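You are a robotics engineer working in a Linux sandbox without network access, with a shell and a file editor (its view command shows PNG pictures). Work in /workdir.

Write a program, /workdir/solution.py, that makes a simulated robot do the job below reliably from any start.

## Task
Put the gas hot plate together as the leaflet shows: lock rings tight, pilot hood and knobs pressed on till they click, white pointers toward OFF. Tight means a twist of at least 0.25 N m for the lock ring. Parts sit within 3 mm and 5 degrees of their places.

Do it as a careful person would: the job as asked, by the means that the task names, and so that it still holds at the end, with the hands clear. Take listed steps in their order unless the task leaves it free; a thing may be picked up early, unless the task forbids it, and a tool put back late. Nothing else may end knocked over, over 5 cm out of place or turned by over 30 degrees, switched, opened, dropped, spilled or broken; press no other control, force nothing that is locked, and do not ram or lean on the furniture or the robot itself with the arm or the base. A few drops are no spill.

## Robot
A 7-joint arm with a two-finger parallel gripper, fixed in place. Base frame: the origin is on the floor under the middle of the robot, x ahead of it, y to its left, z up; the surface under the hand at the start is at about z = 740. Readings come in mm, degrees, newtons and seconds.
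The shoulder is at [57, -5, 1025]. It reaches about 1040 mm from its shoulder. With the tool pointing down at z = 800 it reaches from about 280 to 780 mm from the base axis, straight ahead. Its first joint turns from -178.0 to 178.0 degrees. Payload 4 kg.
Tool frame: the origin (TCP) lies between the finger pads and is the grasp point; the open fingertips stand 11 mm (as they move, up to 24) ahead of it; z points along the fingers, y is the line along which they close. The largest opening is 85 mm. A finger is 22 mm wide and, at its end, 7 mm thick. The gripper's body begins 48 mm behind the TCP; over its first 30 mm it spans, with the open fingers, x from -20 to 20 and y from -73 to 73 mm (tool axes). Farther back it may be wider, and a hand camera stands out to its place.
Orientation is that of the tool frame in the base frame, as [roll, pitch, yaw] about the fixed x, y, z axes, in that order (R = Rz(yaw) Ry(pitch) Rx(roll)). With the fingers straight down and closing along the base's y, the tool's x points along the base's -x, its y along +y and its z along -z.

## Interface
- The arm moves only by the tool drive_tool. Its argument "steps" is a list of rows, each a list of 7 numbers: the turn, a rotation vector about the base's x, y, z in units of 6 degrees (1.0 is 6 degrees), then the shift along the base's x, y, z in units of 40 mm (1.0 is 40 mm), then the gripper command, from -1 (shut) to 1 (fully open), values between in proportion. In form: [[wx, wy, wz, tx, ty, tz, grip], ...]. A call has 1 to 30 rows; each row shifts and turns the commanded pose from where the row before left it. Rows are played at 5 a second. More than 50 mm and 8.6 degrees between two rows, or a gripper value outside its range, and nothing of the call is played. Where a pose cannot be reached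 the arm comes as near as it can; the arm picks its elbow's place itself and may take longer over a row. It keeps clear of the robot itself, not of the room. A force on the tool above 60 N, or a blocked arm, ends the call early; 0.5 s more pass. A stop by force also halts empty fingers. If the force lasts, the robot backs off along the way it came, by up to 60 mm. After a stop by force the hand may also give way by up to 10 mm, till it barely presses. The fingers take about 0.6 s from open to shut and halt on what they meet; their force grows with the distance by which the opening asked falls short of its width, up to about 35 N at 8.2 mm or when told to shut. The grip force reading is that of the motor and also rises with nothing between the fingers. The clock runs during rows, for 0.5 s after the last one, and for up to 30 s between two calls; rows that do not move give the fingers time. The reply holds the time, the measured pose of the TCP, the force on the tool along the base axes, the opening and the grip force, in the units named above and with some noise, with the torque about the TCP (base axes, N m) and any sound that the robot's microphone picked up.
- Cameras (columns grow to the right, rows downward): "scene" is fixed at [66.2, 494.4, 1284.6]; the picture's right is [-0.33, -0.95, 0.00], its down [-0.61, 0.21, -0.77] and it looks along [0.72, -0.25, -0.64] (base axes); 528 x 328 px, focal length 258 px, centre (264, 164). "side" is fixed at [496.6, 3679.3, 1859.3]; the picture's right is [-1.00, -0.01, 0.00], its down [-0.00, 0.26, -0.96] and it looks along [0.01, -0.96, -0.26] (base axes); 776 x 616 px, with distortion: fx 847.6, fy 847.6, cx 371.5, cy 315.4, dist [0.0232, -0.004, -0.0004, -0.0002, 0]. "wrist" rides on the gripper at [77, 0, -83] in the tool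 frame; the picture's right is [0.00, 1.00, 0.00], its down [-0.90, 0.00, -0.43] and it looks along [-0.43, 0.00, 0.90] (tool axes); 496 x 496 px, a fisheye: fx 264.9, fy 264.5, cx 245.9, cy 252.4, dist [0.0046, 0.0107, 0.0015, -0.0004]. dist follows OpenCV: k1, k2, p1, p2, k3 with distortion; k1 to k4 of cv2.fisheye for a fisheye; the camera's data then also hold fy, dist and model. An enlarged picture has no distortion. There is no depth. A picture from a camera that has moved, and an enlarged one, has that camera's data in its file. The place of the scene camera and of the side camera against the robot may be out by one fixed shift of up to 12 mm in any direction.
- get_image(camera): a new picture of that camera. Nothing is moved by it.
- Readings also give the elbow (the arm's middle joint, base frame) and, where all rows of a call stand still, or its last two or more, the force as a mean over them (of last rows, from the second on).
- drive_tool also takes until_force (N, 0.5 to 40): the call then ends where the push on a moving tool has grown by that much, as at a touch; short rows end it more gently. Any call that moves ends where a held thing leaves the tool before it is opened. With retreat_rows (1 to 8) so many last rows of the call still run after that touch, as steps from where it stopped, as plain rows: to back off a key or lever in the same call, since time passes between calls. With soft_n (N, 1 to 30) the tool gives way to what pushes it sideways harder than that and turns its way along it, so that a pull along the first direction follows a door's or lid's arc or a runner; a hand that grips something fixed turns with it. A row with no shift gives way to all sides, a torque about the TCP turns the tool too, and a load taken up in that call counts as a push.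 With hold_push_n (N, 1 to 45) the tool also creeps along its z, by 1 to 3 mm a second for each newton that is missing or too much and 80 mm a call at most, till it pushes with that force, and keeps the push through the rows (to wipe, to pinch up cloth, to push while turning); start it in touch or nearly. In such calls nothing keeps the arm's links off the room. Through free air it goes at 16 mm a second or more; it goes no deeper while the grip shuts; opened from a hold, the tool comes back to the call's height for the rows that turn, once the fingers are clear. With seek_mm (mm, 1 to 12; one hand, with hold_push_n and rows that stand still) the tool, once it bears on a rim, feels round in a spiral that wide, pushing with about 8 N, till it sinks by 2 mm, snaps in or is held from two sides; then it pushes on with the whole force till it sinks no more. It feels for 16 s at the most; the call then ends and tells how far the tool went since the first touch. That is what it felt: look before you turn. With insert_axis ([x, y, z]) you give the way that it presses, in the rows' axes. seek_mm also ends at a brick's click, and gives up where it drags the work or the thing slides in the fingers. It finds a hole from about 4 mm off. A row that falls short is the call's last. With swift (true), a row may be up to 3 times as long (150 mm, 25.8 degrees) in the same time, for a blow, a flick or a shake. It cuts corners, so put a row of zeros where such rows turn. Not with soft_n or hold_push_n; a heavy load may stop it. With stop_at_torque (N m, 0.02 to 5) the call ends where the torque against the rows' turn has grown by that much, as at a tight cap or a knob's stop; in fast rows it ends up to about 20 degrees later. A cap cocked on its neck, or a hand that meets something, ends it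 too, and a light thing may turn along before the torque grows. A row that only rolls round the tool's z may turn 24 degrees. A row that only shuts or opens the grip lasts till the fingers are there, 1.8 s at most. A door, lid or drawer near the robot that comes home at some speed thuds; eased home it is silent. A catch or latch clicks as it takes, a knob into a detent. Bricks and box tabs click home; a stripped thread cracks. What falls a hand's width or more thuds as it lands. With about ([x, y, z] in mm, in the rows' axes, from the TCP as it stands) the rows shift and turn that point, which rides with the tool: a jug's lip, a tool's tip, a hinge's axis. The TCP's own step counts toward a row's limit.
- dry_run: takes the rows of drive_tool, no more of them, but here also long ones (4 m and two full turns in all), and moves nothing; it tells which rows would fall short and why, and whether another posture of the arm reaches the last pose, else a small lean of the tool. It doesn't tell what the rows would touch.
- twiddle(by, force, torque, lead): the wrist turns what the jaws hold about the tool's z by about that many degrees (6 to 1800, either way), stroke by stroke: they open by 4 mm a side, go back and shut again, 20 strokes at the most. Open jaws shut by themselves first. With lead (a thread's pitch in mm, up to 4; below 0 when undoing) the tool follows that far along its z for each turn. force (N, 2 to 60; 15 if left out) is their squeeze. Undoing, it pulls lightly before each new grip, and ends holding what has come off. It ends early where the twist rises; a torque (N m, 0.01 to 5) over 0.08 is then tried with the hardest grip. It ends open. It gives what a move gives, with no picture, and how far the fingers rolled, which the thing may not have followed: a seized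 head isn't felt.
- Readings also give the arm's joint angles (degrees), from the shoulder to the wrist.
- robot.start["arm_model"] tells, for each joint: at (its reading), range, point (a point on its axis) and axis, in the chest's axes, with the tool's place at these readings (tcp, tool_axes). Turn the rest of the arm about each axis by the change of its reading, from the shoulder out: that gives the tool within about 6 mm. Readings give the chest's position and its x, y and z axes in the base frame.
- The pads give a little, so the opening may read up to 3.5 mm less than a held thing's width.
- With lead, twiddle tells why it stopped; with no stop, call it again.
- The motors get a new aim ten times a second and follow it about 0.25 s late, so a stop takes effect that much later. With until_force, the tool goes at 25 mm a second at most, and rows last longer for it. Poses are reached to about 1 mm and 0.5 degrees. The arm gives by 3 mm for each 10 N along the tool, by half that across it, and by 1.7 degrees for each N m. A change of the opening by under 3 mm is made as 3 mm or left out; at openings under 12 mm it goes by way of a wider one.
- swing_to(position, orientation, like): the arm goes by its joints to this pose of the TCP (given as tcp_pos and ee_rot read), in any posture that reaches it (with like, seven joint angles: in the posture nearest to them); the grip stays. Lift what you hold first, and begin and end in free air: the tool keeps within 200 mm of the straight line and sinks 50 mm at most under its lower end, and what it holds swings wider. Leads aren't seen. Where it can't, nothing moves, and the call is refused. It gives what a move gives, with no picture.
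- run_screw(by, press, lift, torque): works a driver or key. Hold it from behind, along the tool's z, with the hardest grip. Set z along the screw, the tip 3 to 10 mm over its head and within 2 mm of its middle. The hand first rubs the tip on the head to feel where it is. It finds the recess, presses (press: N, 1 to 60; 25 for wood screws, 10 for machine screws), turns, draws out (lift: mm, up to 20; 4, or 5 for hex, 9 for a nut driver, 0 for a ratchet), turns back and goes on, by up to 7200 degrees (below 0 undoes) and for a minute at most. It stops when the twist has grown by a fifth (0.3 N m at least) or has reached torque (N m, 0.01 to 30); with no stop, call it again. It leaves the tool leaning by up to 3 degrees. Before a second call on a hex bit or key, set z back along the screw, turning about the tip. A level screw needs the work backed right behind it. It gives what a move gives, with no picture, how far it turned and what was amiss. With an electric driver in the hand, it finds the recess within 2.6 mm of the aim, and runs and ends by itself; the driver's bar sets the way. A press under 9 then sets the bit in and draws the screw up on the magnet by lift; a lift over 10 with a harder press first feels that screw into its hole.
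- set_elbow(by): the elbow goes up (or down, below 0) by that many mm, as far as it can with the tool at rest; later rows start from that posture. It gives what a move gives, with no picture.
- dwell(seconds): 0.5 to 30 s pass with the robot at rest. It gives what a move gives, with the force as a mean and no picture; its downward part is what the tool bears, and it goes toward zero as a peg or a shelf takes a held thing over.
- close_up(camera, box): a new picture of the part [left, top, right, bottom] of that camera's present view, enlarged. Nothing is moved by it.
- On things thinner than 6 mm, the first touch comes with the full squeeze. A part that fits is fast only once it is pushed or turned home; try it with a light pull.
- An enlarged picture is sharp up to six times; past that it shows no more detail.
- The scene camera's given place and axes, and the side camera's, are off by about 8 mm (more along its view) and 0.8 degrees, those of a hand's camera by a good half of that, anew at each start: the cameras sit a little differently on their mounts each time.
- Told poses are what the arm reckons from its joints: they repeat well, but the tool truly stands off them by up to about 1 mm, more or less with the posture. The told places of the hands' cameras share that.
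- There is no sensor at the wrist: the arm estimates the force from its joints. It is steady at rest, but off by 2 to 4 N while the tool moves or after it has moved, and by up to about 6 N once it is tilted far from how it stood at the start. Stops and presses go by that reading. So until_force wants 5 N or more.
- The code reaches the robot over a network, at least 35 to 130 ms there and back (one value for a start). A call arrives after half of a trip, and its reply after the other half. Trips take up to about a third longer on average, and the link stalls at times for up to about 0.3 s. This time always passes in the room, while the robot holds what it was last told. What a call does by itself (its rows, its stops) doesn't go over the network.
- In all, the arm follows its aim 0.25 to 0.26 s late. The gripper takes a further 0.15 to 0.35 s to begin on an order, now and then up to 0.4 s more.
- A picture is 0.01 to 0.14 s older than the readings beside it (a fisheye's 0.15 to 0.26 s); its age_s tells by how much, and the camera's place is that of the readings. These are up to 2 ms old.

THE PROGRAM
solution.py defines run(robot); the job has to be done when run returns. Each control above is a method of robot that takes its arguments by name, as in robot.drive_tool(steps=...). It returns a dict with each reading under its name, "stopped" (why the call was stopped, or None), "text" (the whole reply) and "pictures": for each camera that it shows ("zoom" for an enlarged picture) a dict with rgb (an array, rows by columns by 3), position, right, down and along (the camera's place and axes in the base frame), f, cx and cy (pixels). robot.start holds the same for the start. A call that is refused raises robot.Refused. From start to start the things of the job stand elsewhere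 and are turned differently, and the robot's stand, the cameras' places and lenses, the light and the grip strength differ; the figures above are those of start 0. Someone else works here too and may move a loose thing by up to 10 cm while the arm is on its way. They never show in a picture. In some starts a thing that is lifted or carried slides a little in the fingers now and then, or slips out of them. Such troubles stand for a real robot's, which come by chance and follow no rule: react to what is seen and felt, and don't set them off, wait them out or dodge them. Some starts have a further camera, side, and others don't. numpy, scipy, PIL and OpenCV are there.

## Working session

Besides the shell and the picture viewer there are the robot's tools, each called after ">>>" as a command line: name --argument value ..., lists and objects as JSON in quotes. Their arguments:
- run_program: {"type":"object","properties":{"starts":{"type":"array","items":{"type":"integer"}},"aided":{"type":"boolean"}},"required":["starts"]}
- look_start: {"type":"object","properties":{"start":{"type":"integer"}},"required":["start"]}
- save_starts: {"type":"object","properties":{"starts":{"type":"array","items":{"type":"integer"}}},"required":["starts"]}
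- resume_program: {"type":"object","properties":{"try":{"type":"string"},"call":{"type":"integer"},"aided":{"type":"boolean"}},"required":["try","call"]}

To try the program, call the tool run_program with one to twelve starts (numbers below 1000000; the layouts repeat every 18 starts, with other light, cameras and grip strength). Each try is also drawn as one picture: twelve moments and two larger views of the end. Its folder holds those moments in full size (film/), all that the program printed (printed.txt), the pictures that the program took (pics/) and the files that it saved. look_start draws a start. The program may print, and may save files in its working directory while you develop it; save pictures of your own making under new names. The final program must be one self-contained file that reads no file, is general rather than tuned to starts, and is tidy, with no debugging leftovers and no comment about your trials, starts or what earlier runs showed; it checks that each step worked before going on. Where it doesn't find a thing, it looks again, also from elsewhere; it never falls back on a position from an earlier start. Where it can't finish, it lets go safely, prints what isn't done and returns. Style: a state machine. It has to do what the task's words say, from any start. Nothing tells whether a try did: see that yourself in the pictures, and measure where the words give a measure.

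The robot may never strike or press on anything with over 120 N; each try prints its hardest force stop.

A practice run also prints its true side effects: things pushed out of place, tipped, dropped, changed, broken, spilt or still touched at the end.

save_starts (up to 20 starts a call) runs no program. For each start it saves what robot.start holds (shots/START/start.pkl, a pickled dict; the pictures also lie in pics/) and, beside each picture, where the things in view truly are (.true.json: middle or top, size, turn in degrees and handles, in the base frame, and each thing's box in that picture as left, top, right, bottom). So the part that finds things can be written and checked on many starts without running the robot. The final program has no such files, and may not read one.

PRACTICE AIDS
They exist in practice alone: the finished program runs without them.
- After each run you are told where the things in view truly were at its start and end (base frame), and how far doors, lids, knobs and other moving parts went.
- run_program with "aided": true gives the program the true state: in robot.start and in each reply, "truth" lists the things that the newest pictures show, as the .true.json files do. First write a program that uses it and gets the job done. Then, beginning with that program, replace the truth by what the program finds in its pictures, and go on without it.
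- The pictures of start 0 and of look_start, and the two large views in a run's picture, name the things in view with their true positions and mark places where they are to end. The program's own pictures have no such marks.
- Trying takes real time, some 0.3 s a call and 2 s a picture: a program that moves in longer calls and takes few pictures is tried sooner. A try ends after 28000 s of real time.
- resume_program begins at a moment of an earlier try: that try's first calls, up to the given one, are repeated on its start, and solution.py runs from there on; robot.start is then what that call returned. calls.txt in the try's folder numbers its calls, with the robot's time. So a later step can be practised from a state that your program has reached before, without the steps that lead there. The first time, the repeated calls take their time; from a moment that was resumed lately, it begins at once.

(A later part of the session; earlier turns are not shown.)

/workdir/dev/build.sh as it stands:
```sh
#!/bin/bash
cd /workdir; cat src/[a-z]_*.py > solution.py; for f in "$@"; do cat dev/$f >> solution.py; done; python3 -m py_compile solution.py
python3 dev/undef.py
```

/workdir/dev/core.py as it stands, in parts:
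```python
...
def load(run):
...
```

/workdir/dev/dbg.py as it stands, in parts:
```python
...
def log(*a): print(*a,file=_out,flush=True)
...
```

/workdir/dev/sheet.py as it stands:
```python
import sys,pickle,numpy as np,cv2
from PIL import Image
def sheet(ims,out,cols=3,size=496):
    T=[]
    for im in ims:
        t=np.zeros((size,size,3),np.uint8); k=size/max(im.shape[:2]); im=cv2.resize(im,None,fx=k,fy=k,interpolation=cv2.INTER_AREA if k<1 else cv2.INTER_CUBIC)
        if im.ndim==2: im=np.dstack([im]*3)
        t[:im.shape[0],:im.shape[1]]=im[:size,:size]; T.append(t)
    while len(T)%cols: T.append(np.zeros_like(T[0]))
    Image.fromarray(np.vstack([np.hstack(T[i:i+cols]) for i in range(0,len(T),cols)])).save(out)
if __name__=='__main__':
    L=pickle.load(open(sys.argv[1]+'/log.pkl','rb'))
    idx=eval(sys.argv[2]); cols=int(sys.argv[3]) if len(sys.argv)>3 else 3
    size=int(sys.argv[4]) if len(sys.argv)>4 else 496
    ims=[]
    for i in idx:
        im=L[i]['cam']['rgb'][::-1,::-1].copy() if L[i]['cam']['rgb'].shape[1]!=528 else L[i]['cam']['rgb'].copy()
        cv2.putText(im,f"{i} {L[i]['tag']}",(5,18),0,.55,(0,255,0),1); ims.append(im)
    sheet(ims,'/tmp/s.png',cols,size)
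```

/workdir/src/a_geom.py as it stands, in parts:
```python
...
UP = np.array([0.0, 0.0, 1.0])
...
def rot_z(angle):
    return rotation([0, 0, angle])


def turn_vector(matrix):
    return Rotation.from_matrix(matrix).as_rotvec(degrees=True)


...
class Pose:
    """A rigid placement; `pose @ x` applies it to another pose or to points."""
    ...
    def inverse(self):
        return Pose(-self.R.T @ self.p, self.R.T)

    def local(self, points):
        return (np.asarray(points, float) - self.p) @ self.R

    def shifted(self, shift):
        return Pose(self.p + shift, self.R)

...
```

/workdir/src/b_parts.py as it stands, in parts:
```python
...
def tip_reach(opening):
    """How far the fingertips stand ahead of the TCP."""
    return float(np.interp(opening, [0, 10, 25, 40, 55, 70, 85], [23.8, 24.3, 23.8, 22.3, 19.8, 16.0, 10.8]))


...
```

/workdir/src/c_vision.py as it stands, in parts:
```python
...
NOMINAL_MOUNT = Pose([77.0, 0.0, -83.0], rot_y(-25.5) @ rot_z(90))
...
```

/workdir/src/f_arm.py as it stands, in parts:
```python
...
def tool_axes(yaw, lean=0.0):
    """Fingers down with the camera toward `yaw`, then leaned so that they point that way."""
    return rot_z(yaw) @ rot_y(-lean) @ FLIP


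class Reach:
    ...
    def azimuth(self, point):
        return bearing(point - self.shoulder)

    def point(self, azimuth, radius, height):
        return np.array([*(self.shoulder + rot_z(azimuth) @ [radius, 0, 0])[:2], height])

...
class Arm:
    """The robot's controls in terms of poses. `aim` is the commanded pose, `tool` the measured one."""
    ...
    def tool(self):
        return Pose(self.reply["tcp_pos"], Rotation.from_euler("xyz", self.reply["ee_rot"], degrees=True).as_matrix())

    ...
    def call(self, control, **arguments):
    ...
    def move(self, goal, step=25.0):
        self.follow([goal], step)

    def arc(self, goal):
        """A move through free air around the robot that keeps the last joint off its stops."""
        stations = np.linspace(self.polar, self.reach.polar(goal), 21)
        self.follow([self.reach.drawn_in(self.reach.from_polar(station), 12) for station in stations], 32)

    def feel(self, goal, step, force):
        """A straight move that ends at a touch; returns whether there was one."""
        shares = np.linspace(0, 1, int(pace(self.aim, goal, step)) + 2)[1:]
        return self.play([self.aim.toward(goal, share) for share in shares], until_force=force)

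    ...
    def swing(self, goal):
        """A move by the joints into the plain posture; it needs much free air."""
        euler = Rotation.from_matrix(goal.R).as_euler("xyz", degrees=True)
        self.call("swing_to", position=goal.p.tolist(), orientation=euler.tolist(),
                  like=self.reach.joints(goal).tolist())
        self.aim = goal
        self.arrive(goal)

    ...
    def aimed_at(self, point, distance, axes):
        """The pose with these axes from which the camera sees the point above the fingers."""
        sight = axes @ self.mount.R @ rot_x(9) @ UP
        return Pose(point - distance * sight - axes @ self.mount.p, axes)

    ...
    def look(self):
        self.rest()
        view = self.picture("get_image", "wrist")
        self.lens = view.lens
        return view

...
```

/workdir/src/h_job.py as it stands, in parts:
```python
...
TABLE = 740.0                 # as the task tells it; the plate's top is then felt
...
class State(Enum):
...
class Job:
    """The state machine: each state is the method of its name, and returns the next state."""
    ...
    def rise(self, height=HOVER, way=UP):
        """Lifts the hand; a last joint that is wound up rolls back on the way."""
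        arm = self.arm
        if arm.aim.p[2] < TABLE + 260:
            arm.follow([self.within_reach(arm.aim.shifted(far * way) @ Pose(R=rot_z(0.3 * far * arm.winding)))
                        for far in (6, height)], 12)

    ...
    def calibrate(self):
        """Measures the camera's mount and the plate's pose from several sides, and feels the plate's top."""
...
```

```bash
cd /workdir; cat src/c_vision.py; cat src/e_find.py
```

```text
# ---------------------------------------------------------------- pictures

NOMINAL_MOUNT = Pose([77.0, 0.0, -83.0], rot_y(-25.5) @ rot_z(90))


class Lens:
    """Projection of a pinhole or fisheye picture; a pixel's centre has whole coordinates."""

    def __init__(self, picture):
        self.focal = np.array([picture["f"], picture.get("fy", picture["f"])], float)
        self.centre = np.array([picture["cx"], picture["cy"]], float) - 0.5
        self.fisheye = np.array(picture["dist"], float) if picture.get("model") == "fisheye" else None

    def stretch(self, angle):
        return 1 + sum(k * angle ** (2 * i + 2) for i, k in enumerate(self.fisheye))

    def project(self, points):
        if self.fisheye is None:
            return self.centre + self.focal * points[..., :2] / np.maximum(points[..., 2:], 1e-3)
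        off_axis = np.maximum(np.linalg.norm(points[..., :2], axis=-1, keepdims=True), 1e-9)
        angle = np.arctan2(off_axis, points[..., 2:])
        return self.centre + self.focal * points[..., :2] / off_axis * angle * self.stretch(angle)

    def rays(self, pixels):
        xy = (np.asarray(pixels, float) - self.centre) / self.focal
        size = np.maximum(np.linalg.norm(xy, axis=-1, keepdims=True), 1e-9)
        angle = np.arctan(size)
        if self.fisheye is not None:
            for _ in range(6):
                angle = size / self.stretch(angle)
        return np.concatenate([xy / size * np.sin(angle), np.cos(angle)], -1)


class View:
    """A picture of the hand's camera with the tool pose and opening at which it was taken."""

    def __init__(self, picture, tool, opening, mount):
        self.rgb = np.asarray(picture["rgb"], np.float32)
        self.lens = Lens(picture)
        self.tool, self.opening, self.camera = tool, opening, tool @ mount
        self.blockers = []

    def behind(self, things):
        """The same view, for what may be hidden by these things."""
        view = copy(self)
        view.blockers = things
        return view

    def project(self, points):
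        return self.lens.project(self.camera.local(points))

    def on_plane(self, pixels, height):
        rays = self.lens.rays(pixels) @ self.camera.R.T
        return self.camera.p + rays * (height - self.camera.p[2]) / np.minimum(rays[..., 2:], -1e-3)

    def sample(self, pixels):
        pixels = np.asarray(pixels, np.float32)
        return cv2.remap(self.rgb, pixels[..., 0], pixels[..., 1], cv2.INTER_LINEAR,
                         borderMode=cv2.BORDER_REPLICATE)

    def colours(self, points):
        return self.sample(self.project(points)[None])[0]

    def sees(self, points, grow=2.0):
        """Which points lie in the picture and are not hidden by the hand or a blocker."""
        pixels = self.project(points)
        inside = np.all((pixels > 3) & (pixels < np.array(self.rgb.shape[1::-1]) - 4), axis=1)
        if self.lens.fisheye is not None:
            inside &= np.linalg.norm(pixels - self.lens.centre, axis=1) < 1.06 * self.lens.focal[0]
        inside &= ~blocked(self.blockers, points, self.camera.p)
        return inside & ~hand_hides(self.tool.local(points), self.tool.local(self.camera.p), self.opening, grow)

    def pixel_size(self, point):
        local = self.camera.local(point)
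        return (local[2] if self.lens.fisheye is None else np.linalg.norm(local)) / self.lens.focal[0]


# ---------------------------------------------------------------- fitting shapes to edges

def visible_edges(view, kind, pose):
    """Points and directions, in the kind's frame, of the edges that the view shows.

    For a dark kind only the outline counts; its directions have the background on their left.
    """
    eye = pose.local(view.camera.p)
    curves = [curve for shape in (*kind.solids, *kind.marks) for curve in shape.edges(eye, kind.spacing)]
    points, tangents = (np.vstack(column) for column in zip(*curves))
    keep = ~crossed(kind.solids, points, eye, -0.12)
    points, tangents = points[keep], tangents[keep]
    if kind.colour == "dark":
        across = np.cross(tangents, points - eye)
        across /= np.maximum(np.linalg.norm(across, axis=1, keepdims=True), 1e-9)
        left, right = (np.any([crossed(kind.solids, eye, eye + 3 * (points + side * gap * across - eye))
                               for gap in (0.3, 1.2)], axis=0) for side in (1, -1))
        tangents = np.where(left[:, None], -tangents, tangents)
        points, tangents = points[left != right], tangents[left != right]
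    keep = view.sees(pose @ points)
    return points[keep], tangents[keep]


def edge_pixels(view, pose, points, tangents):
    """Where edge points show, and the edges' directions in the picture."""
    pixels = view.project(pose @ points)
    along = view.project(pose @ (points + 0.2 * tangents)) - pixels
    return pixels, along / np.maximum(np.linalg.norm(along, axis=1, keepdims=True), 1e-9)


class EdgeMatch:
    """The picture's edges that lie next to those of a shape, `reach` away at most."""

    def __init__(self, view, kind, pose, reach):
        self.view, self.size = view, view.pixel_size(pose @ kind.middle)
        self.points, tangents = visible_edges(view, kind, pose)
        pixels, along = edge_pixels(view, pose, self.points, tangents)
        self.normals = along[:, ::-1] * [1, -1]
        window = reach / self.size
        offsets = np.arange(-np.ceil(window) - 1.25, np.ceil(window) + 1.3, 0.25)
        lines = pixels[:, None] + self.normals[:, None] * offsets[:, None]
        strength = self.profiles(kind, lines, along) if len(lines) else np.zeros((0, len(offsets) - 10))
        peaks = np.zeros_like(strength)
        peaks[:, 1:-1] = strength[:, 1:-1] * (strength[:, 1:-1] >= np.maximum(strength[:, :-2], strength[:, 2:]))
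        best = np.argmax(np.sqrt(peaks) * np.exp(-0.5 * (offsets[5:-5] / window) ** 2), axis=1)
        self.strength = peaks[np.arange(len(best)), best]
        self.targets = lines[np.arange(len(best)), best + 5]

    def profiles(self, kind, lines, along):
        """How much more the colour changes down each of the lines than across it."""
        strands = [cv2.GaussianBlur(self.view.sample(lines + step * along[:, None]), (7, 1), 1.5)
                   for step in (-1.5, -0.5, 0.5, 1.5)]
        colours = sum(strands) / 4
        change, slant = colours[:, 10:] - colours[:, :-10], (strands[3] - strands[0])[:, 5:-5]
        if kind.colour == "dark":
            return np.maximum(change.mean(2) - np.abs(slant.mean(2)) / 2, 0) * 100 / (colours[:, 10:].mean(2) + 40)
        return np.maximum(np.linalg.norm(change, axis=2) - np.linalg.norm(slant, axis=2) / 2, 0) / np.sqrt(3)

    def misses(self, pose):
        return ((self.view.project(pose @ self.points) - self.targets) * self.normals).sum(1) * self.size


@dataclass
class Fit:
    """A fitted pose, and the share of its edges that the pictures bear out."""
    pose: Pose
    support: float


def fit_shape(views, kind, guess, spread, reach, axes=np.eye(3), pivot=None):
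    """Moves a shape from a guess until its edges lie on those of the pictures.

    `spread` is how far it may plausibly shift along and turn about `axes` (six numbers), and
    `reach` how far from the guess its edges are looked for at first.
    """
    pivot = guess @ kind.middle if pivot is None else pivot
    spread = np.maximum(np.asarray(spread, float), 1e-4)

    def moved(values):
        return guess.turned(rotation(axes @ values[3:]), pivot).shifted(axes @ values[:3])

    def misses(values):
        pose = moved(values)
        return np.concatenate([match.misses(pose) for match in matches])

    x, fine = np.zeros(6), max(0.5, *(2 * view.pixel_size(pivot) for view in views))
    for window in np.geomspace(max(reach, fine), fine, 6):
        matches = [EdgeMatch(view, kind, moved(x), window) for view in views]
        strength = np.concatenate([match.strength for match in matches])
        if len(strength) < 10:
            return Fit(guess, 0.0)
        start = misses(x)
        slope = np.column_stack([(misses(x + 0.01 * e) - start) / 0.01 for e in np.eye(6)])
        for _ in range(4):
            miss = misses(x)
            weight = ramp(strength, 3, 18) / (1 + (miss / (0.3 * window)) ** 2) ** 2 / window ** 2
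            x -= np.linalg.solve(slope.T @ (slope * weight[:, None]) + np.diag(spread ** -2),
                                 slope.T @ (miss * weight) + x / spread ** 2)
    return Fit(moved(x), float(np.mean((np.abs(misses(x)) < 0.6 * fine) * ramp(strength, 3, 9))))


class EdgeMap:
    """A picture's edges, sorted by direction and widened, to try many poses of a kind quickly."""

    def __init__(self, view, kind, point, reach):
        self.view, self.kind = view, kind
        self.scale = min(1.0, 50 * view.pixel_size(point) / kind.extent)
        image = cv2.resize(view.rgb, None, fx=self.scale, fy=self.scale, interpolation=cv2.INTER_AREA)
        image = cv2.GaussianBlur(image, (0, 0), 0.6)
        right, down = (cv2.Sobel(image, -1, *order) / 6 for order in ((1, 0), (0, 1)))
        self.border = 2 * int(reach / view.pixel_size(point) * self.scale / 2 + 1)
        layers = []
        for angle in np.radians(range(0, 180, 15)):
            along, across = (np.linalg.norm(right * np.cos(a) + down * np.sin(a), axis=2)
                             for a in (angle, angle + np.pi / 2))
            sure = ramp(across - 2 * along, 2, 14).astype(np.float32)
            wide = np.max([share * cv2.dilate(sure, np.ones((size, size)))
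                           for size, share in ((1, 1), (3, 0.85), (5, 0.65), (9, 0.4))], axis=0)
            layers.append(np.pad(wide, self.border))
        self.layers = np.array(layers)
        self.shifts = np.array(list(product(range(-self.border, self.border + 1, 2), repeat=2)))

    def cells(self, pose, moves):
        """Where in the layers some of the shape's edge points fall, for each of the moves; None if few show."""
        points, tangents = visible_edges(self.view, self.kind, pose)
        if len(points) < 10:
            return None
        every = 1 + len(points) // 160
        _, along = edge_pixels(self.view, pose, points[::every], tangents[::every])
        directions = np.round(np.degrees(np.arctan2(along[:, 1], along[:, 0])) / 15).astype(int) % 12
        pixels = self.view.project((pose @ points[::every])[:, None] + moves)
        columns, rows = np.moveaxis(((pixels + 0.5) * self.scale).astype(int), -1, 0) + self.border
        return np.ravel_multi_index((directions[:, None], rows, columns), self.layers.shape, mode="clip")

    def scores(self, pose, moves):
        """The share of the shape's edges that meet the picture's, for each of the moves."""
        cells = self.cells(pose, moves)
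        return np.zeros(len(moves)) if cells is None else self.layers.take(cells).mean(0)

    def place(self, pose):
        """The pose, shifted on its level to where it meets most edges, with the share that it meets."""
        cells = self.cells(pose, np.zeros((1, 3)))
        if cells is None:
            return Fit(pose, 0.0)
        scores = self.layers.take(cells + self.shifts @ [1, self.layers.shape[2]], mode="clip").mean(0)
        middle = pose @ self.kind.middle
        pixel = self.view.project(middle) + self.shifts[scores.argmax()] / self.scale
        return Fit(pose.shifted(self.view.on_plane(pixel, middle[2]) - middle), float(scores.max()))


# ---------------------------------------------------------------- finding the loose parts

def tint(rgb):
    return np.log((rgb[..., ::2] + 8) / (rgb[..., 1:2] + 8))


def grid(xs, ys, z):
    return np.array([[x, y, z] for x in xs for y in ys], float)


def disc(radius):
    points = grid(*[np.linspace(-radius, radius, 15)] * 2, 0)
    return points[np.linalg.norm(points, axis=1) <= radius]


class Palette:
    """Tells colours apart by those of the plate's grey top and of the table around it."""

    def __init__(self, views, plate):
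        def colours(points, blockers):
            return np.vstack([view.colours(points)[view.behind(blockers).sees(points)] for view in views])

        top = colours(plate @ grid(range(-170, 171, 20), range(-130, 81, 20), 0), [])
        table = colours(plate @ grid([*range(-330, -200, 10), *range(210, 331, 10)], range(-120, 81, 20),
                                     -PLATE_HEIGHT), [Thing(PLATE, plate)])
        self.grey = np.median(tint(top[top.max(1) <= np.median(top.max(1))]), axis=0)
        self.table = np.median(tint(table), axis=0)
        self.brightness = np.median(table.mean(1))

    def share(self, colour, rgb):
        """How well, from 0 to 1, each pixel has the named colour."""
        tints = tint(rgb)
        if colour == "table":
            return ramp(np.linalg.norm(tints - self.table, axis=-1), 0.2, 0.1)
        if colour == "red":
            return ramp(tints[..., 0] - self.grey[0], 0.45, 0.65)
        if colour == "brass":
            return ramp(tints[..., 1] - self.grey[1], -0.42, -0.56)
        neutral = ramp(np.linalg.norm(tints - self.grey - [-0.02, 0.05], axis=-1), 0.26, 0.16)
        light = ramp(rgb.mean(-1) / self.brightness, 0.55, 0.8)
        return neutral * {"dark": 1 - light, "grey": light, "neutral": 1}[colour]


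@lru_cache(maxsize=None)
def section(kind, yaw):
    """Points inside a kind's section at its level, and in a band around it, 2 mm apart."""
    half = 2 * int(kind.extent / 2 + 6)
    ticks = np.arange(-half, half + 1, 2.0)
    points = np.stack([*np.meshgrid(ticks, ticks), np.full((len(ticks),) * 2, kind.level)], -1)
    inside = clearance(kind.solids, points @ rot_z(yaw)) < 0
    away = 2 * cv2.distanceTransform((~inside).astype(np.uint8), cv2.DIST_L2, 3)
    return points, inside, (away > 4) & (away < 11)


def find_parts(view, kinds, palette, table):
    """Everything on the table that has the colour and the section of one of the kinds."""
    ahead = view.on_plane(view.lens.centre - [0, 50], table)
    found = []
    for kind in kinds:
        image, places = plan_view(view, ahead + UP * kind.level, min(view.camera.p[2] - table, 400), 2.0)
        colour = palette.share("neutral" if kind.glossy else kind.colour, image).astype(np.float32)
        yaws = range(0, 90, 5) if kind is GRATE else [0]
        scores = np.array([cv2.filter2D(colour, -1, inside / inside.sum() - band / band.sum())
                           for _, inside, band in (section(kind, yaw) for yaw in yaws)])
        best = scores.max(0)
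        for row, column in np.argwhere((best > 0.55) & (best == cv2.dilate(best, np.ones((11, 11))))):
            yaw = yaws[scores[:, row, column].argmax()]
            points, inside, band = section(kind, yaw)
            origin = places[row, column] - UP * kind.level
            ground = palette.share("table", view.colours(origin + points[band])).mean()
            score = float(best[row, column] * min(1.0, 0.3 + ground))
            if score > 0.55 and view.sees(origin + points[inside]).mean() > 0.8:
                found.append(Thing(kind, Pose(origin, rot_z(yaw)), score, doubt=3.0))
    return found


def overlap(a, b):
    return flat_distance(a.middle, b.middle) < 0.9 * (a.kind.radius + b.kind.radius)


def distinct(things, merit):
    """Of sightings that overlap, the best one; but a small one does not oust a much larger one."""
    kept = []
    for thing in sorted(things, key=merit, reverse=True):
        if not any(overlap(thing, other) and thing.kind.radius < 2 * other.kind.radius for other in kept):
            kept.append(thing)
    return kept


def arrivals(before, now, kind, palette, level):
    """Pixels, with scores, around which a view that was taken twice shows new edges enough for a kind."""
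    def steepness(image):
        slopes = [cv2.Sobel(cv2.GaussianBlur(image, (0, 0), 0.8), -1, *order) / 8 for order in ((1, 0), (0, 1))]
        return np.hypot(*slopes).max(2)

    ahead = now.on_plane(now.lens.centre - [0, 50], level)
    (old, _), (new, places) = (plan_view(view, ahead, 1.5 * (now.camera.p[2] - level), 1.0) for view in (before, now))
    fresh = ramp(steepness(new) - 1.3 * cv2.dilate(steepness(old), None), 0.8, 3)
    fresh *= now.sees(places.reshape(-1, 3), 5).reshape(fresh.shape)
    fresh *= 0.4 + 0.6 * cv2.dilate(palette.share(kind.colour, new), None, iterations=2)
    kernel = cv2.getStructuringElement(cv2.MORPH_ELLIPSE, (2 * int(1.1 * kind.extent) + 5,) * 2)
    scores = cv2.filter2D(fresh, -1, kernel / (20 * kind.radius), borderType=cv2.BORDER_CONSTANT)
    scores = cv2.GaussianBlur(scores, (0, 0), kind.radius / 5)
    peaks = (scores > 0.12) & (scores == cv2.dilate(scores, np.ones_like(kernel)))
    return list(zip(now.project(places[peaks]), scores[peaks]))


def refit(views, thing, reach, turn=3.0):
    """Fits a thing that rests at a known height and tilt, from its pose so far."""
    kind, pose = thing.kind, thing.pose
    on_side = 20 < pose.tilt < 160
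    spread = [reach, reach, 0.2, 3 * turn * (abs(pose.tilt - 90) < 1 and kind.symmetry > 0), 0,
              turn * (on_side or kind.symmetry > 0)]
    return fit_shape(views, kind, pose, spread, reach, rot_z(bearing(pose.R[:, 2])))


def fit_held(view, kind, hold):
    """The fit of a part in the fingers, in which it may have slid down or turned."""
    tool = view.tool
    pads, spread = tool @ (18 * UP), [3, 0.7, 2, 3 if kind.large else 1, 4, 3 if kind.symmetry else 0.5]

    def fit_from(pose):
        return fit_shape([view], kind, pose, spread, 3, tool.R, pads)

    best = fit_from(tool @ hold)
    slides = [-slid * UP for slid in (0, 3, 6, 9)]
    shifts = grid((-4, 0, 4), [0], 0) @ tool.R.T if kind is HOOD else [0]
    for sure, turns in (0.78, [0]), (0.62, range(-20, 21, 10) if kind.large else range(-40, 41, 10)):
        if best.support < sure:
            fits = [fit_from((tool @ hold).turned(rotation(turn * tool.R[:, 1]), pads).shifted(slide + shift))
                    for turn, slide, shift in product(turns, slides, shifts)]
            other = max(fits, key=lambda fit: fit.support)
            best = other if other.support > best.support + 0.08 else best
    return fit_from(best.pose)


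def attitudes(kind, tilts):
    """Orientations with these tilts, so near to each other that a fit finds what lies between."""
    rolls = np.arange(0, kind.symmetry or 1, 6 if kind.large else 15)
    return [rot_z(yaw) @ rot_y(tilt) @ rot_z(roll) for tilt in tilts for roll in rolls
            for yaw in np.linspace(0, 360, max(1, round(28 * np.sin(np.radians(tilt)))), endpoint=False)]


def likely_poses(view, thing, tilts, levels, reach):
    """The poses that best meet the picture's edges, of those that rest on a level near the thing."""
    kind = thing.kind.with_inner_edges() if len(tilts) > 1 else thing.kind
    pixel = view.project(thing.middle)
    edges, tries = EdgeMap(view, kind, thing.middle, reach), []
    for axes, level in product(attitudes(kind, tilts), levels):
        middle = view.on_plane(pixel, level - ((kind.skin - kind.middle) @ axes[2]).min())
        tries.append(edges.place(Pose(middle - axes @ kind.middle, axes)))
    return [fit.pose for fit in sorted(tries, key=lambda fit: -fit.support)]


def best_resting(views, kind, poses):
    fits = [refit(views, Thing(kind, pose), 2 + kind.extent / 12, 8) for pose in poses]
    return max((refit(views, Thing(kind, fit.pose), 1) for fit in fits), key=lambda fit: fit.support)


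def examine(view, thing, table):
    """The fit of a part that lies on the table as it was laid out."""
    return best_resting([view], thing.kind, likely_poses(view, thing, thing.kind.tilts[:1], [table], 12)[:8])


def sunk(kind, pose, plate):
    """From 0 to 1, how far a pose is ruled out by the plate's body."""
    return ramp(np.mean(clearance(PLATE.solids, plate.local(pose @ kind.skin)) < -2), 0.04, 0.25)


def ranged(views, kind, poses):
    """Poses that suit the first view, each moved along its line of sight to suit the others; the best first."""
    maps, fits = [EdgeMap(view, kind, poses[0] @ kind.middle, 2) for view in views], []
    for pose in poses:
        sight = pose @ kind.middle - views[0].camera.p
        moves = np.outer(np.linspace(-24, 24, 41), sight / length(sight))
        scores = sum(edges.scores(pose, moves) for edges in maps)
        fits.append(Fit(pose.shifted(moves[scores.argmax()]), scores.max()))
    return [fit.pose for fit in sorted(fits, key=lambda fit: -fit.support)]


def side_up(views, kind, pose):
    """The pose with that side up which the pictures show; a faint underside is looked for by itself."""
    if kind not in UNDERSIDES or 55 < pose.tilt < 125:
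        return pose
    rim, (underside, proof) = kind.solids[0], UNDERSIDES[kind]
    upright, inverted = sorted((pose, pose @ Pose((rim.bottom + rim.top) * UP, rot_x(180))), key=lambda way: way.tilt)
    return inverted if fit_shape(views, underside, inverted, [0.7, 0.7, 0.7, 1, 1, 0], 1.2).support > proof else upright


def examine_tumbled(views, sort, likely, levels, plate):
    """The fit of a part that may lie in any way, on one of the levels or on other things."""
    kind = sort.with_inner_edges()

    def free_fit(pose, reach):
        return fit_shape(views, kind, pose, [reach, reach, reach, 8, 8, 8], reach)

    def merit(fit):
        height = min((fit.pose @ kind.skin)[:, 2].min() - np.array(levels), key=abs)
        return (fit.support - 0.06 * ramp(abs(height), 1.5, 5) - 0.6 * sunk(kind, fit.pose, plate)
                - 0.6 * ramp(min(levels) - (fit.pose @ kind.skin)[:, 2].min(), 2, 10))

    poses = ranged(views, kind, likely[:80])[:20]
    poses += [kind.turned_over(pose) for pose in poses[:6] if 180 in kind.tilts]
    fits = sorted((free_fit(pose, 2 + kind.extent / 10) for pose in poses), key=merit)
    best = max((free_fit(fit.pose, 2) for fit in fits[-8:]), key=merit)
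    for tilt in {kind.tilts[0], 0, 180} & set(kind.tilts):
        resting = [pose for pose in likely if abs(pose.tilt - tilt) < 1][:4]
        if resting and merit(fit := best_resting(views, kind, resting)) + 0.04 > merit(best):
            best = replace(fit, support=fit.support + 0.04)
    return Fit(side_up(views, sort, best.pose), merit(best))
```

```bash
cd /workdir; ls runs | tail -60 | tr '\n' ' '; echo; ls runs/026_start114 runs/026_start114/pics | head -30 | tr '\n' ' '; echo; head -20 runs/027_start114/trace.txt | cut -c1-260; head -30 runs/027_start114/out.txt | cut -c1-220
```

```text
016_start22 016_start27 017_start18 017_start22 017_start24 017_start27 018_start19 018_start20 018_start27 019_start19 019_start22 019_start27 019_start31 020_start42 020_start45 020_start47 020_start48 020_start50 020_start53 021_start36 021_start37 021_start38 021_start39 021_start40 021_start41 021_start43 021_start44 021_start46 021_start49 021_start51 021_start52 022_start58 022_start64 022_start67 022_start71 023_start67 024_start73 024_start77 024_start80 024_start86 025_start100 025_start101 025_start102 025_start103 025_start104 025_start105 025_start106 025_start107 025_start108 025_start109 025_start110 025_start111 026_start112 026_start113 026_start114 026_start115 026_start116 026_start117 027_start114 027_start115 
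runs/026_start114: calls.txt film film.png pics printed.txt solution.py  runs/026_start114/pics: 000_scene.json 000_scene.png 000_wrist.json 000_wrist.png 004_wrist.json 004_wrist.png 008_wrist.json 008_wrist.png 011_wrist.json 011_wrist.png 015_wrist.json 015_wrist.png 019_wrist.json 019_wrist.png 023_wrist.json 023_wrist.png 034_wrist.json 034_wrist.png 038_wrist.json 038_wrist.png 041_wrist.json 
#1 swing_to   7.8 [559.7, 0.4, 1030.3] [-179.7, -15.0, -0.3] F [-0.4, 0.6, -0.7] T [-0.33, -0.03, 0.32] w 85.3 0.0 q [-1.6, 16.8, -1.8, 91.5, 0.4, 56.7, -0.5]
#2 dwell   8.9 [559.7, 0.3, 1030.4] [-179.7, -15.0, -0.3] F [-0.5, 0.5, -0.8] T [-0.32, -0.07, 0.33] w 85.3 0.0 q [-1.6, 16.8, -1.8, 91.5, 0.4, 56.7, -0.5]
#3 get_image pic 0 find_plate hood
#4 drive_tool 19  13.5 [743.5, -46.9, 933.1] [179.9, 0.1, 117.2] F [-1.0, 0.3, 1.3] T [-0.14, 0.0, 0.06] w 85.3 0.1 q [-7.8, 63.0, -21.1, 24.2, 18.8, 94.1, 116.6]
#5 dwell   14.6 [743.4, -46.9, 932.7] [179.9, 0.1, 117.2] F [-1.2, 0.0, 1.6] T [-0.12, -0.04, 0.06] w 85.3 0.0 q [-7.8, 63.0, -21.1, 24.2, 18.8, 94.0, 116.5]
#6 get_image pic 1 calibrate hood
#7 drive_tool 11  17.4 [703.6, -38.6, 951.3] [167.0, -7.5, 57.8] F [0.4, 0.6, -0.7] T [-0.3, -0.09, 0.33] w 85.3 0.1 q [-9.8, 40.1, -11.8, 68.8, 9.3, 57.0, 54.6]
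#8 dwell   18.5 [703.6, -38.8, 950.9] [167.1, -7.4, 57.9] F [0.6, 0.5, -0.8] T [-0.3, -0.07, 0.33] w 85.3 0.0 q [-9.8, 40.2, -11.8, 68.7, 9.4, 57.1, 54.6]
#9 get_image pic 2 calibrate hood
#10 drive_tool 11  21.3 [726.1, -32.8, 918.0] [-179.8, 0.1, -2.7] F [-0.8, 0.7, 0.7] T [-0.23, -0.2, 0.22] w 85.3 0.0 q [-2.5, 57.3, 1.9, 37.2, -1.8, 85.7, 1.0]
#11 dwell   22.4 [726.1, -32.6, 919.1] [-179.8, 0.0, -2.6] F [-0.9, 0.9, 0.7] T [-0.24, -0.22, 0.21] w 85.3 0.1 q [-2.5, 57.2, 1.9, 37.2, -1.8, 85.7, 1.0]
#12 get_image pic 3 calibrate hood
#13 drive_tool 11  25.2 [704.1, -24.4, 950.8] [-166.8, -7.4, -63.5] F [0.2, 1.8, -0.7] T [-0.28, -0.09, 0.29] w 85.3 0.1 q [5.1, 39.4, 14.1, 69.8, -11.4, 56.8, -52.9]
#14 dwell   26.3 [705.0, -23.6, 950.8] [-166.8, -7.5, -63.5] F [0.1, 1.4, -0.8] T [-0.25, -0.03, 0.35] w 85.3 0.0 q [5.2, 39.6, 14.2, 69.6, -11.4, 56.9, -53.1]
#15 get_image pic 4 calibrate hood
#16 drive_tool 11  29.3 [745.2, -19.5, 933.6] [-179.9, -0.1, -122.7] F [-0.7, -0.7, 0.2] T [0.08, -0.12, 0.39] w 85.3 0.0 q [3.1, 62.1, 25.0, 25.1, -21.9, 94.7, -115.4]
#17 dwell   30.4 [745.1, -19.4, 933.2] [-179.9, -0.1, -122.6] F [-0.6, -0.6, 0.0] T [0.06, -0.11, 0.39] w 85.3 0.1 q [3.1, 62.2, 25.0, 25.1, -21.9, 94.7, -115.4]
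#18 get_image pic 5 calibrate hood
#19 drive_tool 20  36.4 [706.0, -31.9, 892.3] [179.9, 0.1, -2.6] F [0.4, 1.7, 0.5] T [-0.21, -0.01, 0.13] w 19.6 0.1 q [-0.6, 54.0, 6.3, 48.8, -5.1, 77.5, 2.8]
#20 drive_tool 4  37.9 [705.7, -32.1, 845.4] [179.8, 0.2, -2.7] F [-1.3, -0.3, 0.8] T [0.06, -0.13, 0.18] w 19.6 0.0 q [-0.5, 56.3, 6.1, 52.8, -5.2, 71.3, 3.0]
FIND_PLATE pilot hood #0 t=0.0
CALIBRATE pilot hood #3 t=8.9
   feel True left [-0.85 -0.06 15.92] F [-1.3, 0.8, 1.9] 
   plate [751.13 -34.55 809.43] yaw -86.9 tilt 0.0 mount [ 3.23  4.07 -5.21] [ 0.19 -0.14  1.31]
SURVEY pilot hood #22 t=42.6
   loose [('cap', 0.93), ('head', 0.9), ('bowl', 0.9), ('knob', 0.88), ('head', 0.98), ('knob', 0.95), ('cap', 0.93), ('bowl', 0.93), ('ring', 0.92), ('hood', 0.87), ('ring', 0.71), ('grate', 0.79), ('grate', 0.71)]
LOCATE pilot hood #38 t=65.6
   pic 12 examine s0.76 d [-2.8 -0.1 -2. ] turn [ 110.8  -34.3 -113.2] tilt 90.0 err [-1.1 -0.7 -0.5] true yaw -3.0 tilt 90 foot 740.0
   plan SET_ASIDE90  0.5 w18 (0,0,1) (-0,-0,37)
PICK pilot hood #42 t=70.2
   pic 13 hood s0.87 d [0.5 0.3 0.1] turn [-0.5  0.  -0.2] tilt 90.0 err [-0.6 -0.4 -0.5] true yaw -3.0 tilt 90 foot 740.0
   pic 14 hood s0.96 d [-0.7  0.3  0.1] turn [ 0.3 -0.  -0.1] tilt 90.0 err [-1.3 -0.1 -0.4] true yaw -3.0 tilt 90 foot 740.0
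   pic 15 hold s1.00 d [ 0.3 -0.   1.3] turn [ 1.1  0.5 -0.7] tilt 89.6 err [ 0.  -0.6  0.2] true yaw -89.0 tilt 90 foot 785.0
SET_ASIDE pilot hood #54 t=86.5
   feel True left [-0.68  0.51  4.26] F [0.6, 1.3, 1.7] above seat 0.2
LOCATE pilot hood #59 t=96.0
   pic 17 examine s0.76 d [ 0.5 -2.5 -0.3] turn [11.9  7.9 -0.6] tilt 88.9 err [-0.9 -1.  -0.6] true yaw -60.0 tilt 90 foot 738.0
   plan FIT0  14.6 w18 (32,-22,-122) (8,-49,9)
PICK pilot hood #64 t=100.7
   pic 18 hood s0.15 d [-1.7  0.6 -0. ] turn [-0. -0.  1.] tilt 88.9 err [-2.6 -0.4 -0.6] true yaw -60.0 tilt 90 foot 738.0
   TROUBLE the pilot hood is not where it was | #67 dwell   110.1 [540.3, -72.5, 827.0] [-178.8, 38.8, -149.8] F [-1.0, 0.6, -0.2] T [-0.33, -0.21, 0.5] w 34.4 0.1
RECOVER pilot hood #68 t=110.1
LOCATE pilot hood #72 t=121.9
   pic 20 examine s0.79 d [ 0.3 -0.1  0. ] turn [-0. -0.  0.] tilt 88.9 err [-0.6 -1.1 -0.6] true yaw -60.0 tilt 90 foot 738.0
   plan FIT0  16.4 w18 (43,-22,64) (40,6,-81)
PICK pilot hood #77 t=126.6
   pic 21 hood s0.16 d [-0.5  0.2  0. ] turn [ 0.  0. -0.] tilt 88.9 err [-1.1 -0.9 -0.6] true yaw -60.0 tilt 90 foot 738.0
   TROUBLE the pilot hood is not where it was | #80 dwell   133.4 [538.9, -73.3, 825.3] [179.1, -48.9, 30.2] F [0.0, 1.2, 1.5] T [-0.5, 0.16, 0.51] w 34.0 0.1
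RECOVER pilot hood #81 t=133.4
LOCATE pilot hood #85 t=144.5
```

```bash
cd /workdir/dev; cat > tsettle.py <<'E'
import sys; sys.path.insert(0,'/workdir/dev')
from core import *
for run in sys.argv[1:]:
    L=load(run); out=[]
    for l in L:
        c=l['cam']
        if c.get('model')!='fisheye': continue
        t=Pose(l['p'],l['R']); cam=Pose(c['position'],np.array([c['right'],c['down'],c['along']]).T)
        m=t.inverse()@cam; out.append(np.r_[m.p,turn_vector(m.R@NOMINAL_MOUNT.R.T)])
    out=np.array(out); med=np.median(out,0); print(run,len(out),'median',med,'sd',out.std(0)); print((out-med)[:6])
E
python3 tsettle.py 027_start114 027_start115; ls ../runs/*/log.pkl | wc -l
```

```text
027_start114 15 median [ 76.55   0.09 -84.19  -0.03   0.02   0.04] sd [0.35 0.27 0.16 0.03 0.03 0.03]
[[ 0.   -0.01 -0.17 -0.03  0.    0.01]
 [ 0.37 -0.48 -0.14  0.08 -0.01  0.04]
 [ 0.02 -0.17 -0.18  0.   -0.    0.02]
 [-0.26 -0.24  0.39 -0.01 -0.07 -0.03]
 [ 0.46  0.06  0.19 -0.03  0.02  0.03]
 [ 0.9   0.54  0.13  0.04  0.01  0.02]]
027_start115 38 median [ 77.29  -0.67 -84.15   0.08   0.05   0.02] sd [0.38 0.32 0.21 0.05 0.05 0.03]
[[ 0.02  0.12 -0.01  0.01 -0.01  0.02]
 [ 0.25  1.04  0.01 -0.18  0.04 -0.06]
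 [ 0.17  0.69  0.08 -0.08  0.08  0.  ]
 [-0.16  0.05 -0.16  0.04  0.02 -0.03]
 [-1.02 -0.35 -0.15  0.   -0.05  0.03]
 [-0.96  0.94 -0.09 -0.09 -0.17  0.01]]
71
```

```bash
cd /workdir/dev; cat > settle_probe.py <<'E'

def run(robot):
    arm = Arm(robot); out=open('probe.txt','w')
    arm.swing(Pose(arm.reach.point(0, 500, TABLE + 290), tool_axes(0, 15)))
    p=np.array([751.,-34,809]); az=arm.reach.azimuth(p)
    for roll, lean, distance in (-120, 0, 215), (-60, 15, 240), (0, 0, 200), (60, 15, 240), (120, 0, 215):
        arm.arc(arm.aimed_at(p, distance, tool_axes(az, lean) @ rot_z(roll)))
        print('aim',np.round(arm.aim.p,1),file=out); print('  drive',arm.reply['clock'],arm.reply['tcp_pos'],arm.reply['ee_rot'],file=out)
        for k in range(4):
            arm.call('dwell',seconds=0.5); print('  dwell',arm.reply['clock'],arm.reply['tcp_pos'],arm.reply['ee_rot'],arm.reply['joint angles'],file=out)
            if k in(0,3):
                l=robot.get_image(camera='wrist'); c=l['pictures']['wrist']
                t=Pose(l["tcp_pos"], Rotation.from_euler("xyz", l["ee_rot"], degrees=True).as_matrix())
                print('  image',l['clock'],l['tcp_pos'],l['ee_rot'],'cam',np.round(t.local(c['position']),2),c.get('age_s'),file=out)
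E
./build.sh settle_probe.py
```

```text
(no output)
```

>>> run_program --starts '[114]'

```text
start 114: the program crashed; ended at 13 s after 4 calls; force stops 0; side effects: none; picture: runs/028_start114/film.png
truly, at the start (base frame, mm): gas hot plate middle [733.0, -35.0, 786.0], turned -85.0 degrees; drip bowl middle [563.0, 239.0, 748.0], turned -93.0 degrees; large burner head middle [542.0, -227.0, 752.0], turned -90.0 degrees; large burner cap middle [533.0, 63.0, 747.0], turned 134.0 degrees; pan grate middle [841.0, 272.0, 771.0], turned 22.0 degrees; drip bowl middle [552.0, -366.0, 748.0], turned -94.0 degrees; small burner head middle [515.0, 370.0, 752.0], turned 35.0 degrees; small burner cap middle [490.0, -105.0, 747.0], turned -74.0 degrees; pan grate middle [766.0, -365.0, 771.0], turned -89.0 degrees; lock ring middle [566.0, 469.0, 746.0], turned 60.0 degrees; gas knob middle [667.0, 312.0, 753.0], turned 101.0 degrees; lock ring middle [711.0, -497.0, 746.0], turned -13.0 degrees; gas knob middle [552.0, -507.0, 753.0], turned -108.0 degrees; pilot hood middle [484.0, -38.0, 749.0], turned -3.0 degrees
truly, at the end (base frame, mm): gas hot plate middle [733.0, -35.0, 786.0], turned -85.0 degrees; drip bowl middle [563.0, 239.0, 748.0], turned -93.0 degrees; large burner head middle [542.0, -227.0, 752.0], turned -90.0 degrees; large burner cap middle [533.0, 63.0, 747.0], turned 134.0 degrees; pan grate middle [841.0, 272.0, 771.0], turned 22.0 degrees; drip bowl middle [552.0, -366.0, 748.0], turned -94.0 degrees; small burner head middle [515.0, 370.0, 752.0], turned 35.0 degrees; small burner cap middle [490.0, -105.0, 747.0], turned -74.0 degrees; pan grate middle [766.0, -365.0, 771.0], turned -89.0 degrees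; lock ring middle [566.0, 469.0, 746.0], turned 60.0 degrees; gas knob middle [667.0, 312.0, 753.0], turned 101.0 degrees; lock ring middle [711.0, -497.0, 746.0], turned -13.0 degrees; gas knob middle [552.0, -507.0, 753.0], turned -108.0 degrees; pilot hood middle [484.0, -38.0, 749.0], turned -3.0 degrees; leaflet middle [985.0, -78.0, 873.0], turned -90.0 degrees
Traceback (most recent call last):
  File "solution.py", line 2077, in run
    t=Pose(l["tcp_pos"], Rotation.from_euler("xyz", l["ee_rot"], degrees=True).as_matrix())
           ~^^^^^^^^^^^
KeyError: 'tcp_pos'
```

```bash
cd /workdir/dev; python3 - <<'E'
s=open('settle_probe.py').read()
s=s.replace("""t=Pose(l["tcp_pos"], Rotation.from_euler("xyz", l["ee_rot"], degrees=True).as_matrix())""","t=arm.tool")
s=s.replace("l['clock'],l['tcp_pos'],l['ee_rot'],'cam'","l.get('clock'),list(l)[:6],c['position'],'cam'")
open('settle_probe.py','w').write(s)
E
./build.sh settle_probe.py
```

```text
(no output)
```

>>> run_program --starts '[114]'

```text
start 114: the program ran to its end; ended at 45 s after 36 calls; force stops 0; side effects: none; picture: runs/029_start114/film.png
truly, at the start (base frame, mm): gas hot plate middle [733.0, -35.0, 786.0], turned -85.0 degrees; drip bowl middle [563.0, 239.0, 748.0], turned -93.0 degrees; large burner head middle [542.0, -227.0, 752.0], turned -90.0 degrees; large burner cap middle [533.0, 63.0, 747.0], turned 134.0 degrees; pan grate middle [841.0, 272.0, 771.0], turned 22.0 degrees; drip bowl middle [552.0, -366.0, 748.0], turned -94.0 degrees; small burner head middle [515.0, 370.0, 752.0], turned 35.0 degrees; small burner cap middle [490.0, -105.0, 747.0], turned -74.0 degrees; pan grate middle [766.0, -365.0, 771.0], turned -89.0 degrees; lock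 ring middle [566.0, 469.0, 746.0], turned 60.0 degrees; gas knob middle [667.0, 312.0, 753.0], turned 101.0 degrees; lock ring middle [711.0, -497.0, 746.0], turned -13.0 degrees; gas knob middle [552.0, -507.0, 753.0], turned -108.0 degrees; pilot hood middle [484.0, -38.0, 749.0], turned -3.0 degrees
truly, at the end (base frame, mm): gas hot plate middle [733.0, -35.0, 786.0], turned -85.0 degrees; drip bowl middle [563.0, 239.0, 748.0], turned -93.0 degrees; large burner head middle [542.0, -227.0, 752.0], turned -90.0 degrees; large burner cap middle [533.0, 63.0, 747.0], turned 134.0 degrees; pan grate middle [841.0, 272.0, 771.0], turned 22.0 degrees; drip bowl middle [552.0, -366.0, 748.0], turned -94.0 degrees; small burner head middle [515.0, 370.0, 752.0], turned 35.0 degrees; small burner cap middle [490.0, -105.0, 747.0], turned -74.0 degrees; pan grate middle [766.0, -365.0, 771.0], turned -89.0 degrees; lock ring middle [566.0, 469.0, 746.0], turned 60.0 degrees; gas knob middle [667.0, 312.0, 753.0], turned 101.0 degrees; lock ring middle [711.0, -497.0, 746.0], turned -13.0 degrees; gas knob middle [552.0, -507.0, 753.0], turned -108.0 degrees; pilot hood middle [484.0, -38.0, 749.0], turned -3.0 degrees; leaflet middle [985.0, -78.0, 873.0], turned -90.0 degrees
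```

```bash
cd /workdir; cut -c1-200 runs/029_start114/probe.txt
```

```text
aim [744.2 -47.2 932.1]
  drive 12.2 [744.5, -47.2, 931.2] [179.9, -0.1, 117.4]
  dwell 13.3 [744.4, -47.4, 931.5] [179.9, -0.1, 117.3] [-7.8, 63.4, -21.0, 23.6, 18.7, 94.3, 116.8]
  image None ['stopped', 'text', 'taken', 'pictures'] [ 708.4   20.8 1016. ] cam [ 77.26  -0.56 -84.37] 0.209
  dwell 14.4 [744.4, -47.4, 931.5] [179.9, -0.1, 117.3] [-7.8, 63.4, -21.0, 23.6, 18.7, 94.3, 116.8]
  dwell 15.5 [744.4, -47.4, 931.5] [179.9, -0.1, 117.3] [-7.8, 63.4, -21.0, 23.6, 18.7, 94.3, 116.8]
  dwell 16.5 [744.4, -47.4, 931.5] [179.9, -0.1, 117.3] [-7.8, 63.4, -21.0, 23.6, 18.7, 94.3, 116.8]
  image None ['stopped', 'text', 'taken', 'pictures'] [ 708.4   20.8 1015.9] cam [ 77.26  -0.56 -84.27] 0.206
aim [708.3 -39.6 950. ]
  drive 19.4 [708.4, -39.8, 949.4] [166.8, -7.5, 57.9]
  dwell 20.4 [708.4, -39.8, 949.5] [166.8, -7.5, 58.0] [-9.6, 40.7, -11.6, 68.0, 9.4, 57.0, 54.9]
  image None ['stopped', 'text', 'taken', 'pictures'] [ 726.6   25.8 1040.9] cam [ 7.665e+01 -7.000e-02 -8.434e+01] 0.189
  dwell 21.5 [708.4, -39.8, 949.5] [166.8, -7.5, 58.0] [-9.6, 40.7, -11.6, 68.0, 9.4, 57.0, 54.9]
  dwell 22.6 [708.4, -39.8, 949.5] [166.8, -7.5, 58.0] [-9.6, 40.7, -11.6, 68.0, 9.4, 57.0, 54.9]
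  dwell 23.7 [708.4, -39.8, 949.5] [166.8, -7.5, 58.0] [-9.6, 40.7, -11.6, 68.0, 9.4, 57.0, 54.9]
  image None ['stopped', 'text', 'taken', 'pictures'] [ 726.6   25.9 1041. ] cam [ 76.75  -0.1  -84.44] 0.186
aim [730.8 -33.  917.8]
  drive 26.5 [730.2, -32.8, 917.3] [-179.9, 0.0, -2.9]
  dwell 27.6 [730.1, -32.9, 917.3] [-179.9, 0.0, -2.9] [-2.4, 58.1, 2.0, 35.6, -1.8, 86.3, 0.7]
  image None ['stopped', 'text', 'taken', 'pictures'] [ 806.2  -37.1 1001.4] cam [ 76.22   0.2  -84.1 ] 0.213
  dwell 28.7 [730.1, -32.9, 917.3] [-179.9, 0.0, -2.9] [-2.4, 58.1, 2.0, 35.6, -1.8, 86.3, 0.7]
  dwell 29.8 [730.1, -32.9, 917.3] [-179.9, 0.0, -2.9] [-2.4, 58.1, 2.0, 35.6, -1.8, 86.3, 0.7]
  dwell 30.8 [730.1, -32.9, 917.3] [-179.9, 0.0, -2.9] [-2.4, 58.1, 2.0, 35.6, -1.8, 86.3, 0.7]
  image None ['stopped', 'text', 'taken', 'pictures'] [ 806.2  -37.1 1001.4] cam [ 76.22   0.2  -84.1 ] 0.21
aim [709.1 -24.3 950. ]
  drive 33.7 [709.0, -24.0, 949.8] [-167.1, -7.3, -63.5]
  dwell 34.7 [708.9, -24.0, 950.0] [-167.1, -7.3, -63.5] [4.9, 40.3, 14.0, 68.2, -11.3, 57.8, -53.2]
  image None ['stopped', 'text', 'taken', 'pictures'] [ 721.   -91.5 1040.8] cam [ 76.81   0.56 -83.95] 0.193
  dwell 35.9 [708.9, -24.0, 949.9] [-167.1, -7.3, -63.5] [4.9, 40.3, 14.0, 68.2, -11.3, 57.8, -53.2]
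  dwell 36.9 [708.9, -24.0, 949.9] [-167.1, -7.3, -63.5] [4.9, 40.3, 14.0, 68.2, -11.3, 57.8, -53.2]
  dwell 38.0 [708.9, -24.0, 949.9] [-167.1, -7.3, -63.5] [4.9, 40.3, 14.0, 68.2, -11.3, 57.8, -53.2]
  image None ['stopped', 'text', 'taken', 'pictures'] [ 721.   -91.5 1040.7] cam [ 76.81   0.56 -83.95] 0.19
aim [745.5 -20.2 932.1]
  drive 40.8 [745.3, -19.7, 931.7] [180.0, -0.1, -122.7]
  dwell 41.9 [745.3, -19.7, 931.7] [-180.0, -0.1, -122.6] [2.9, 62.5, 24.6, 24.6, -21.6, 94.9, -115.5]
  image None ['stopped', 'text', 'taken', 'pictures'] [ 703.5  -84.5 1015.9] cam [ 77.26   0.3  -84.07] 0.196
  dwell 43.0 [745.3, -19.7, 931.9] [-180.0, -0.1, -122.6] [2.9, 62.5, 24.6, 24.6, -21.6, 94.9, -115.5]
  dwell 44.1 [745.3, -19.7, 931.8] [-180.0, -0.1, -122.6] [2.9, 62.5, 24.6, 24.6, -21.6, 94.9, -115.5]
  dwell 45.1 [745.3, -19.7, 931.8] [-180.0, -0.1, -122.6] [2.9, 62.5, 24.6, 24.6, -21.6, 94.9, -115.5]
  image None ['stopped', 'text', 'taken', 'pictures'] [ 703.5  -84.5 1016. ] cam [ 77.26   0.3  -84.07] 0.203
```

```bash
cd /workdir/dev; cat > cal_probe.py <<'E'

def _cal(self):
    arm, azimuth = self.arm, self.reach.azimuth(self.rough_plate.p); _tag[0]='calibrate'; views=[]
    for roll, lean, distance, aside, back in [(-120, 0, 215,0,0), (-120,0,215,110,0), (-60, 15, 240,0,0), (-60,15,240,110,0), (0,0,230,120,0), (0, 0, 200,0,0), (0,40,230,0,0),(0,0,230,-120,0), (60,15,240,-110,0), (60, 15, 240,0,0), (120,0,215,-110,0),(120, 0, 215,0,0),(120,0,215,110,0),(60,15,240,110,0),(0,30,200,0,0),(-60,15,240,-110,0),(-120,0,215,-110,0)]:
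        arm.arc(arm.aimed_at(self.rough_plate.p+rot_z(azimuth)@[-back,aside,0], distance, tool_axes(azimuth, lean) @ rot_z(roll)))
        views.append(arm.look())
    _, plate = calibrate(views, self.rough_plate, arm.mount, 0.05)
    arm.asked = 20
    touch = Pose(plate.p + rot_z(azimuth) @ [-45, 0, tip_reach(arm.asked)], tool_axes(azimuth))
    arm.arc(touch.shifted(60 * UP))
    arm.move(touch.shifted(14 * UP))
    arm.feel(touch.shifted(-14 * UP), 2, 6)
    log('FELT',arm.tool.p[2] - tip_reach(arm.opening),'seen',plate.p[2])
    self.rise(60)
    return State.FINISH
Job.calibrate=_cal
E
./build.sh dbg.py cal_probe.py
```

```text
(no output)
```

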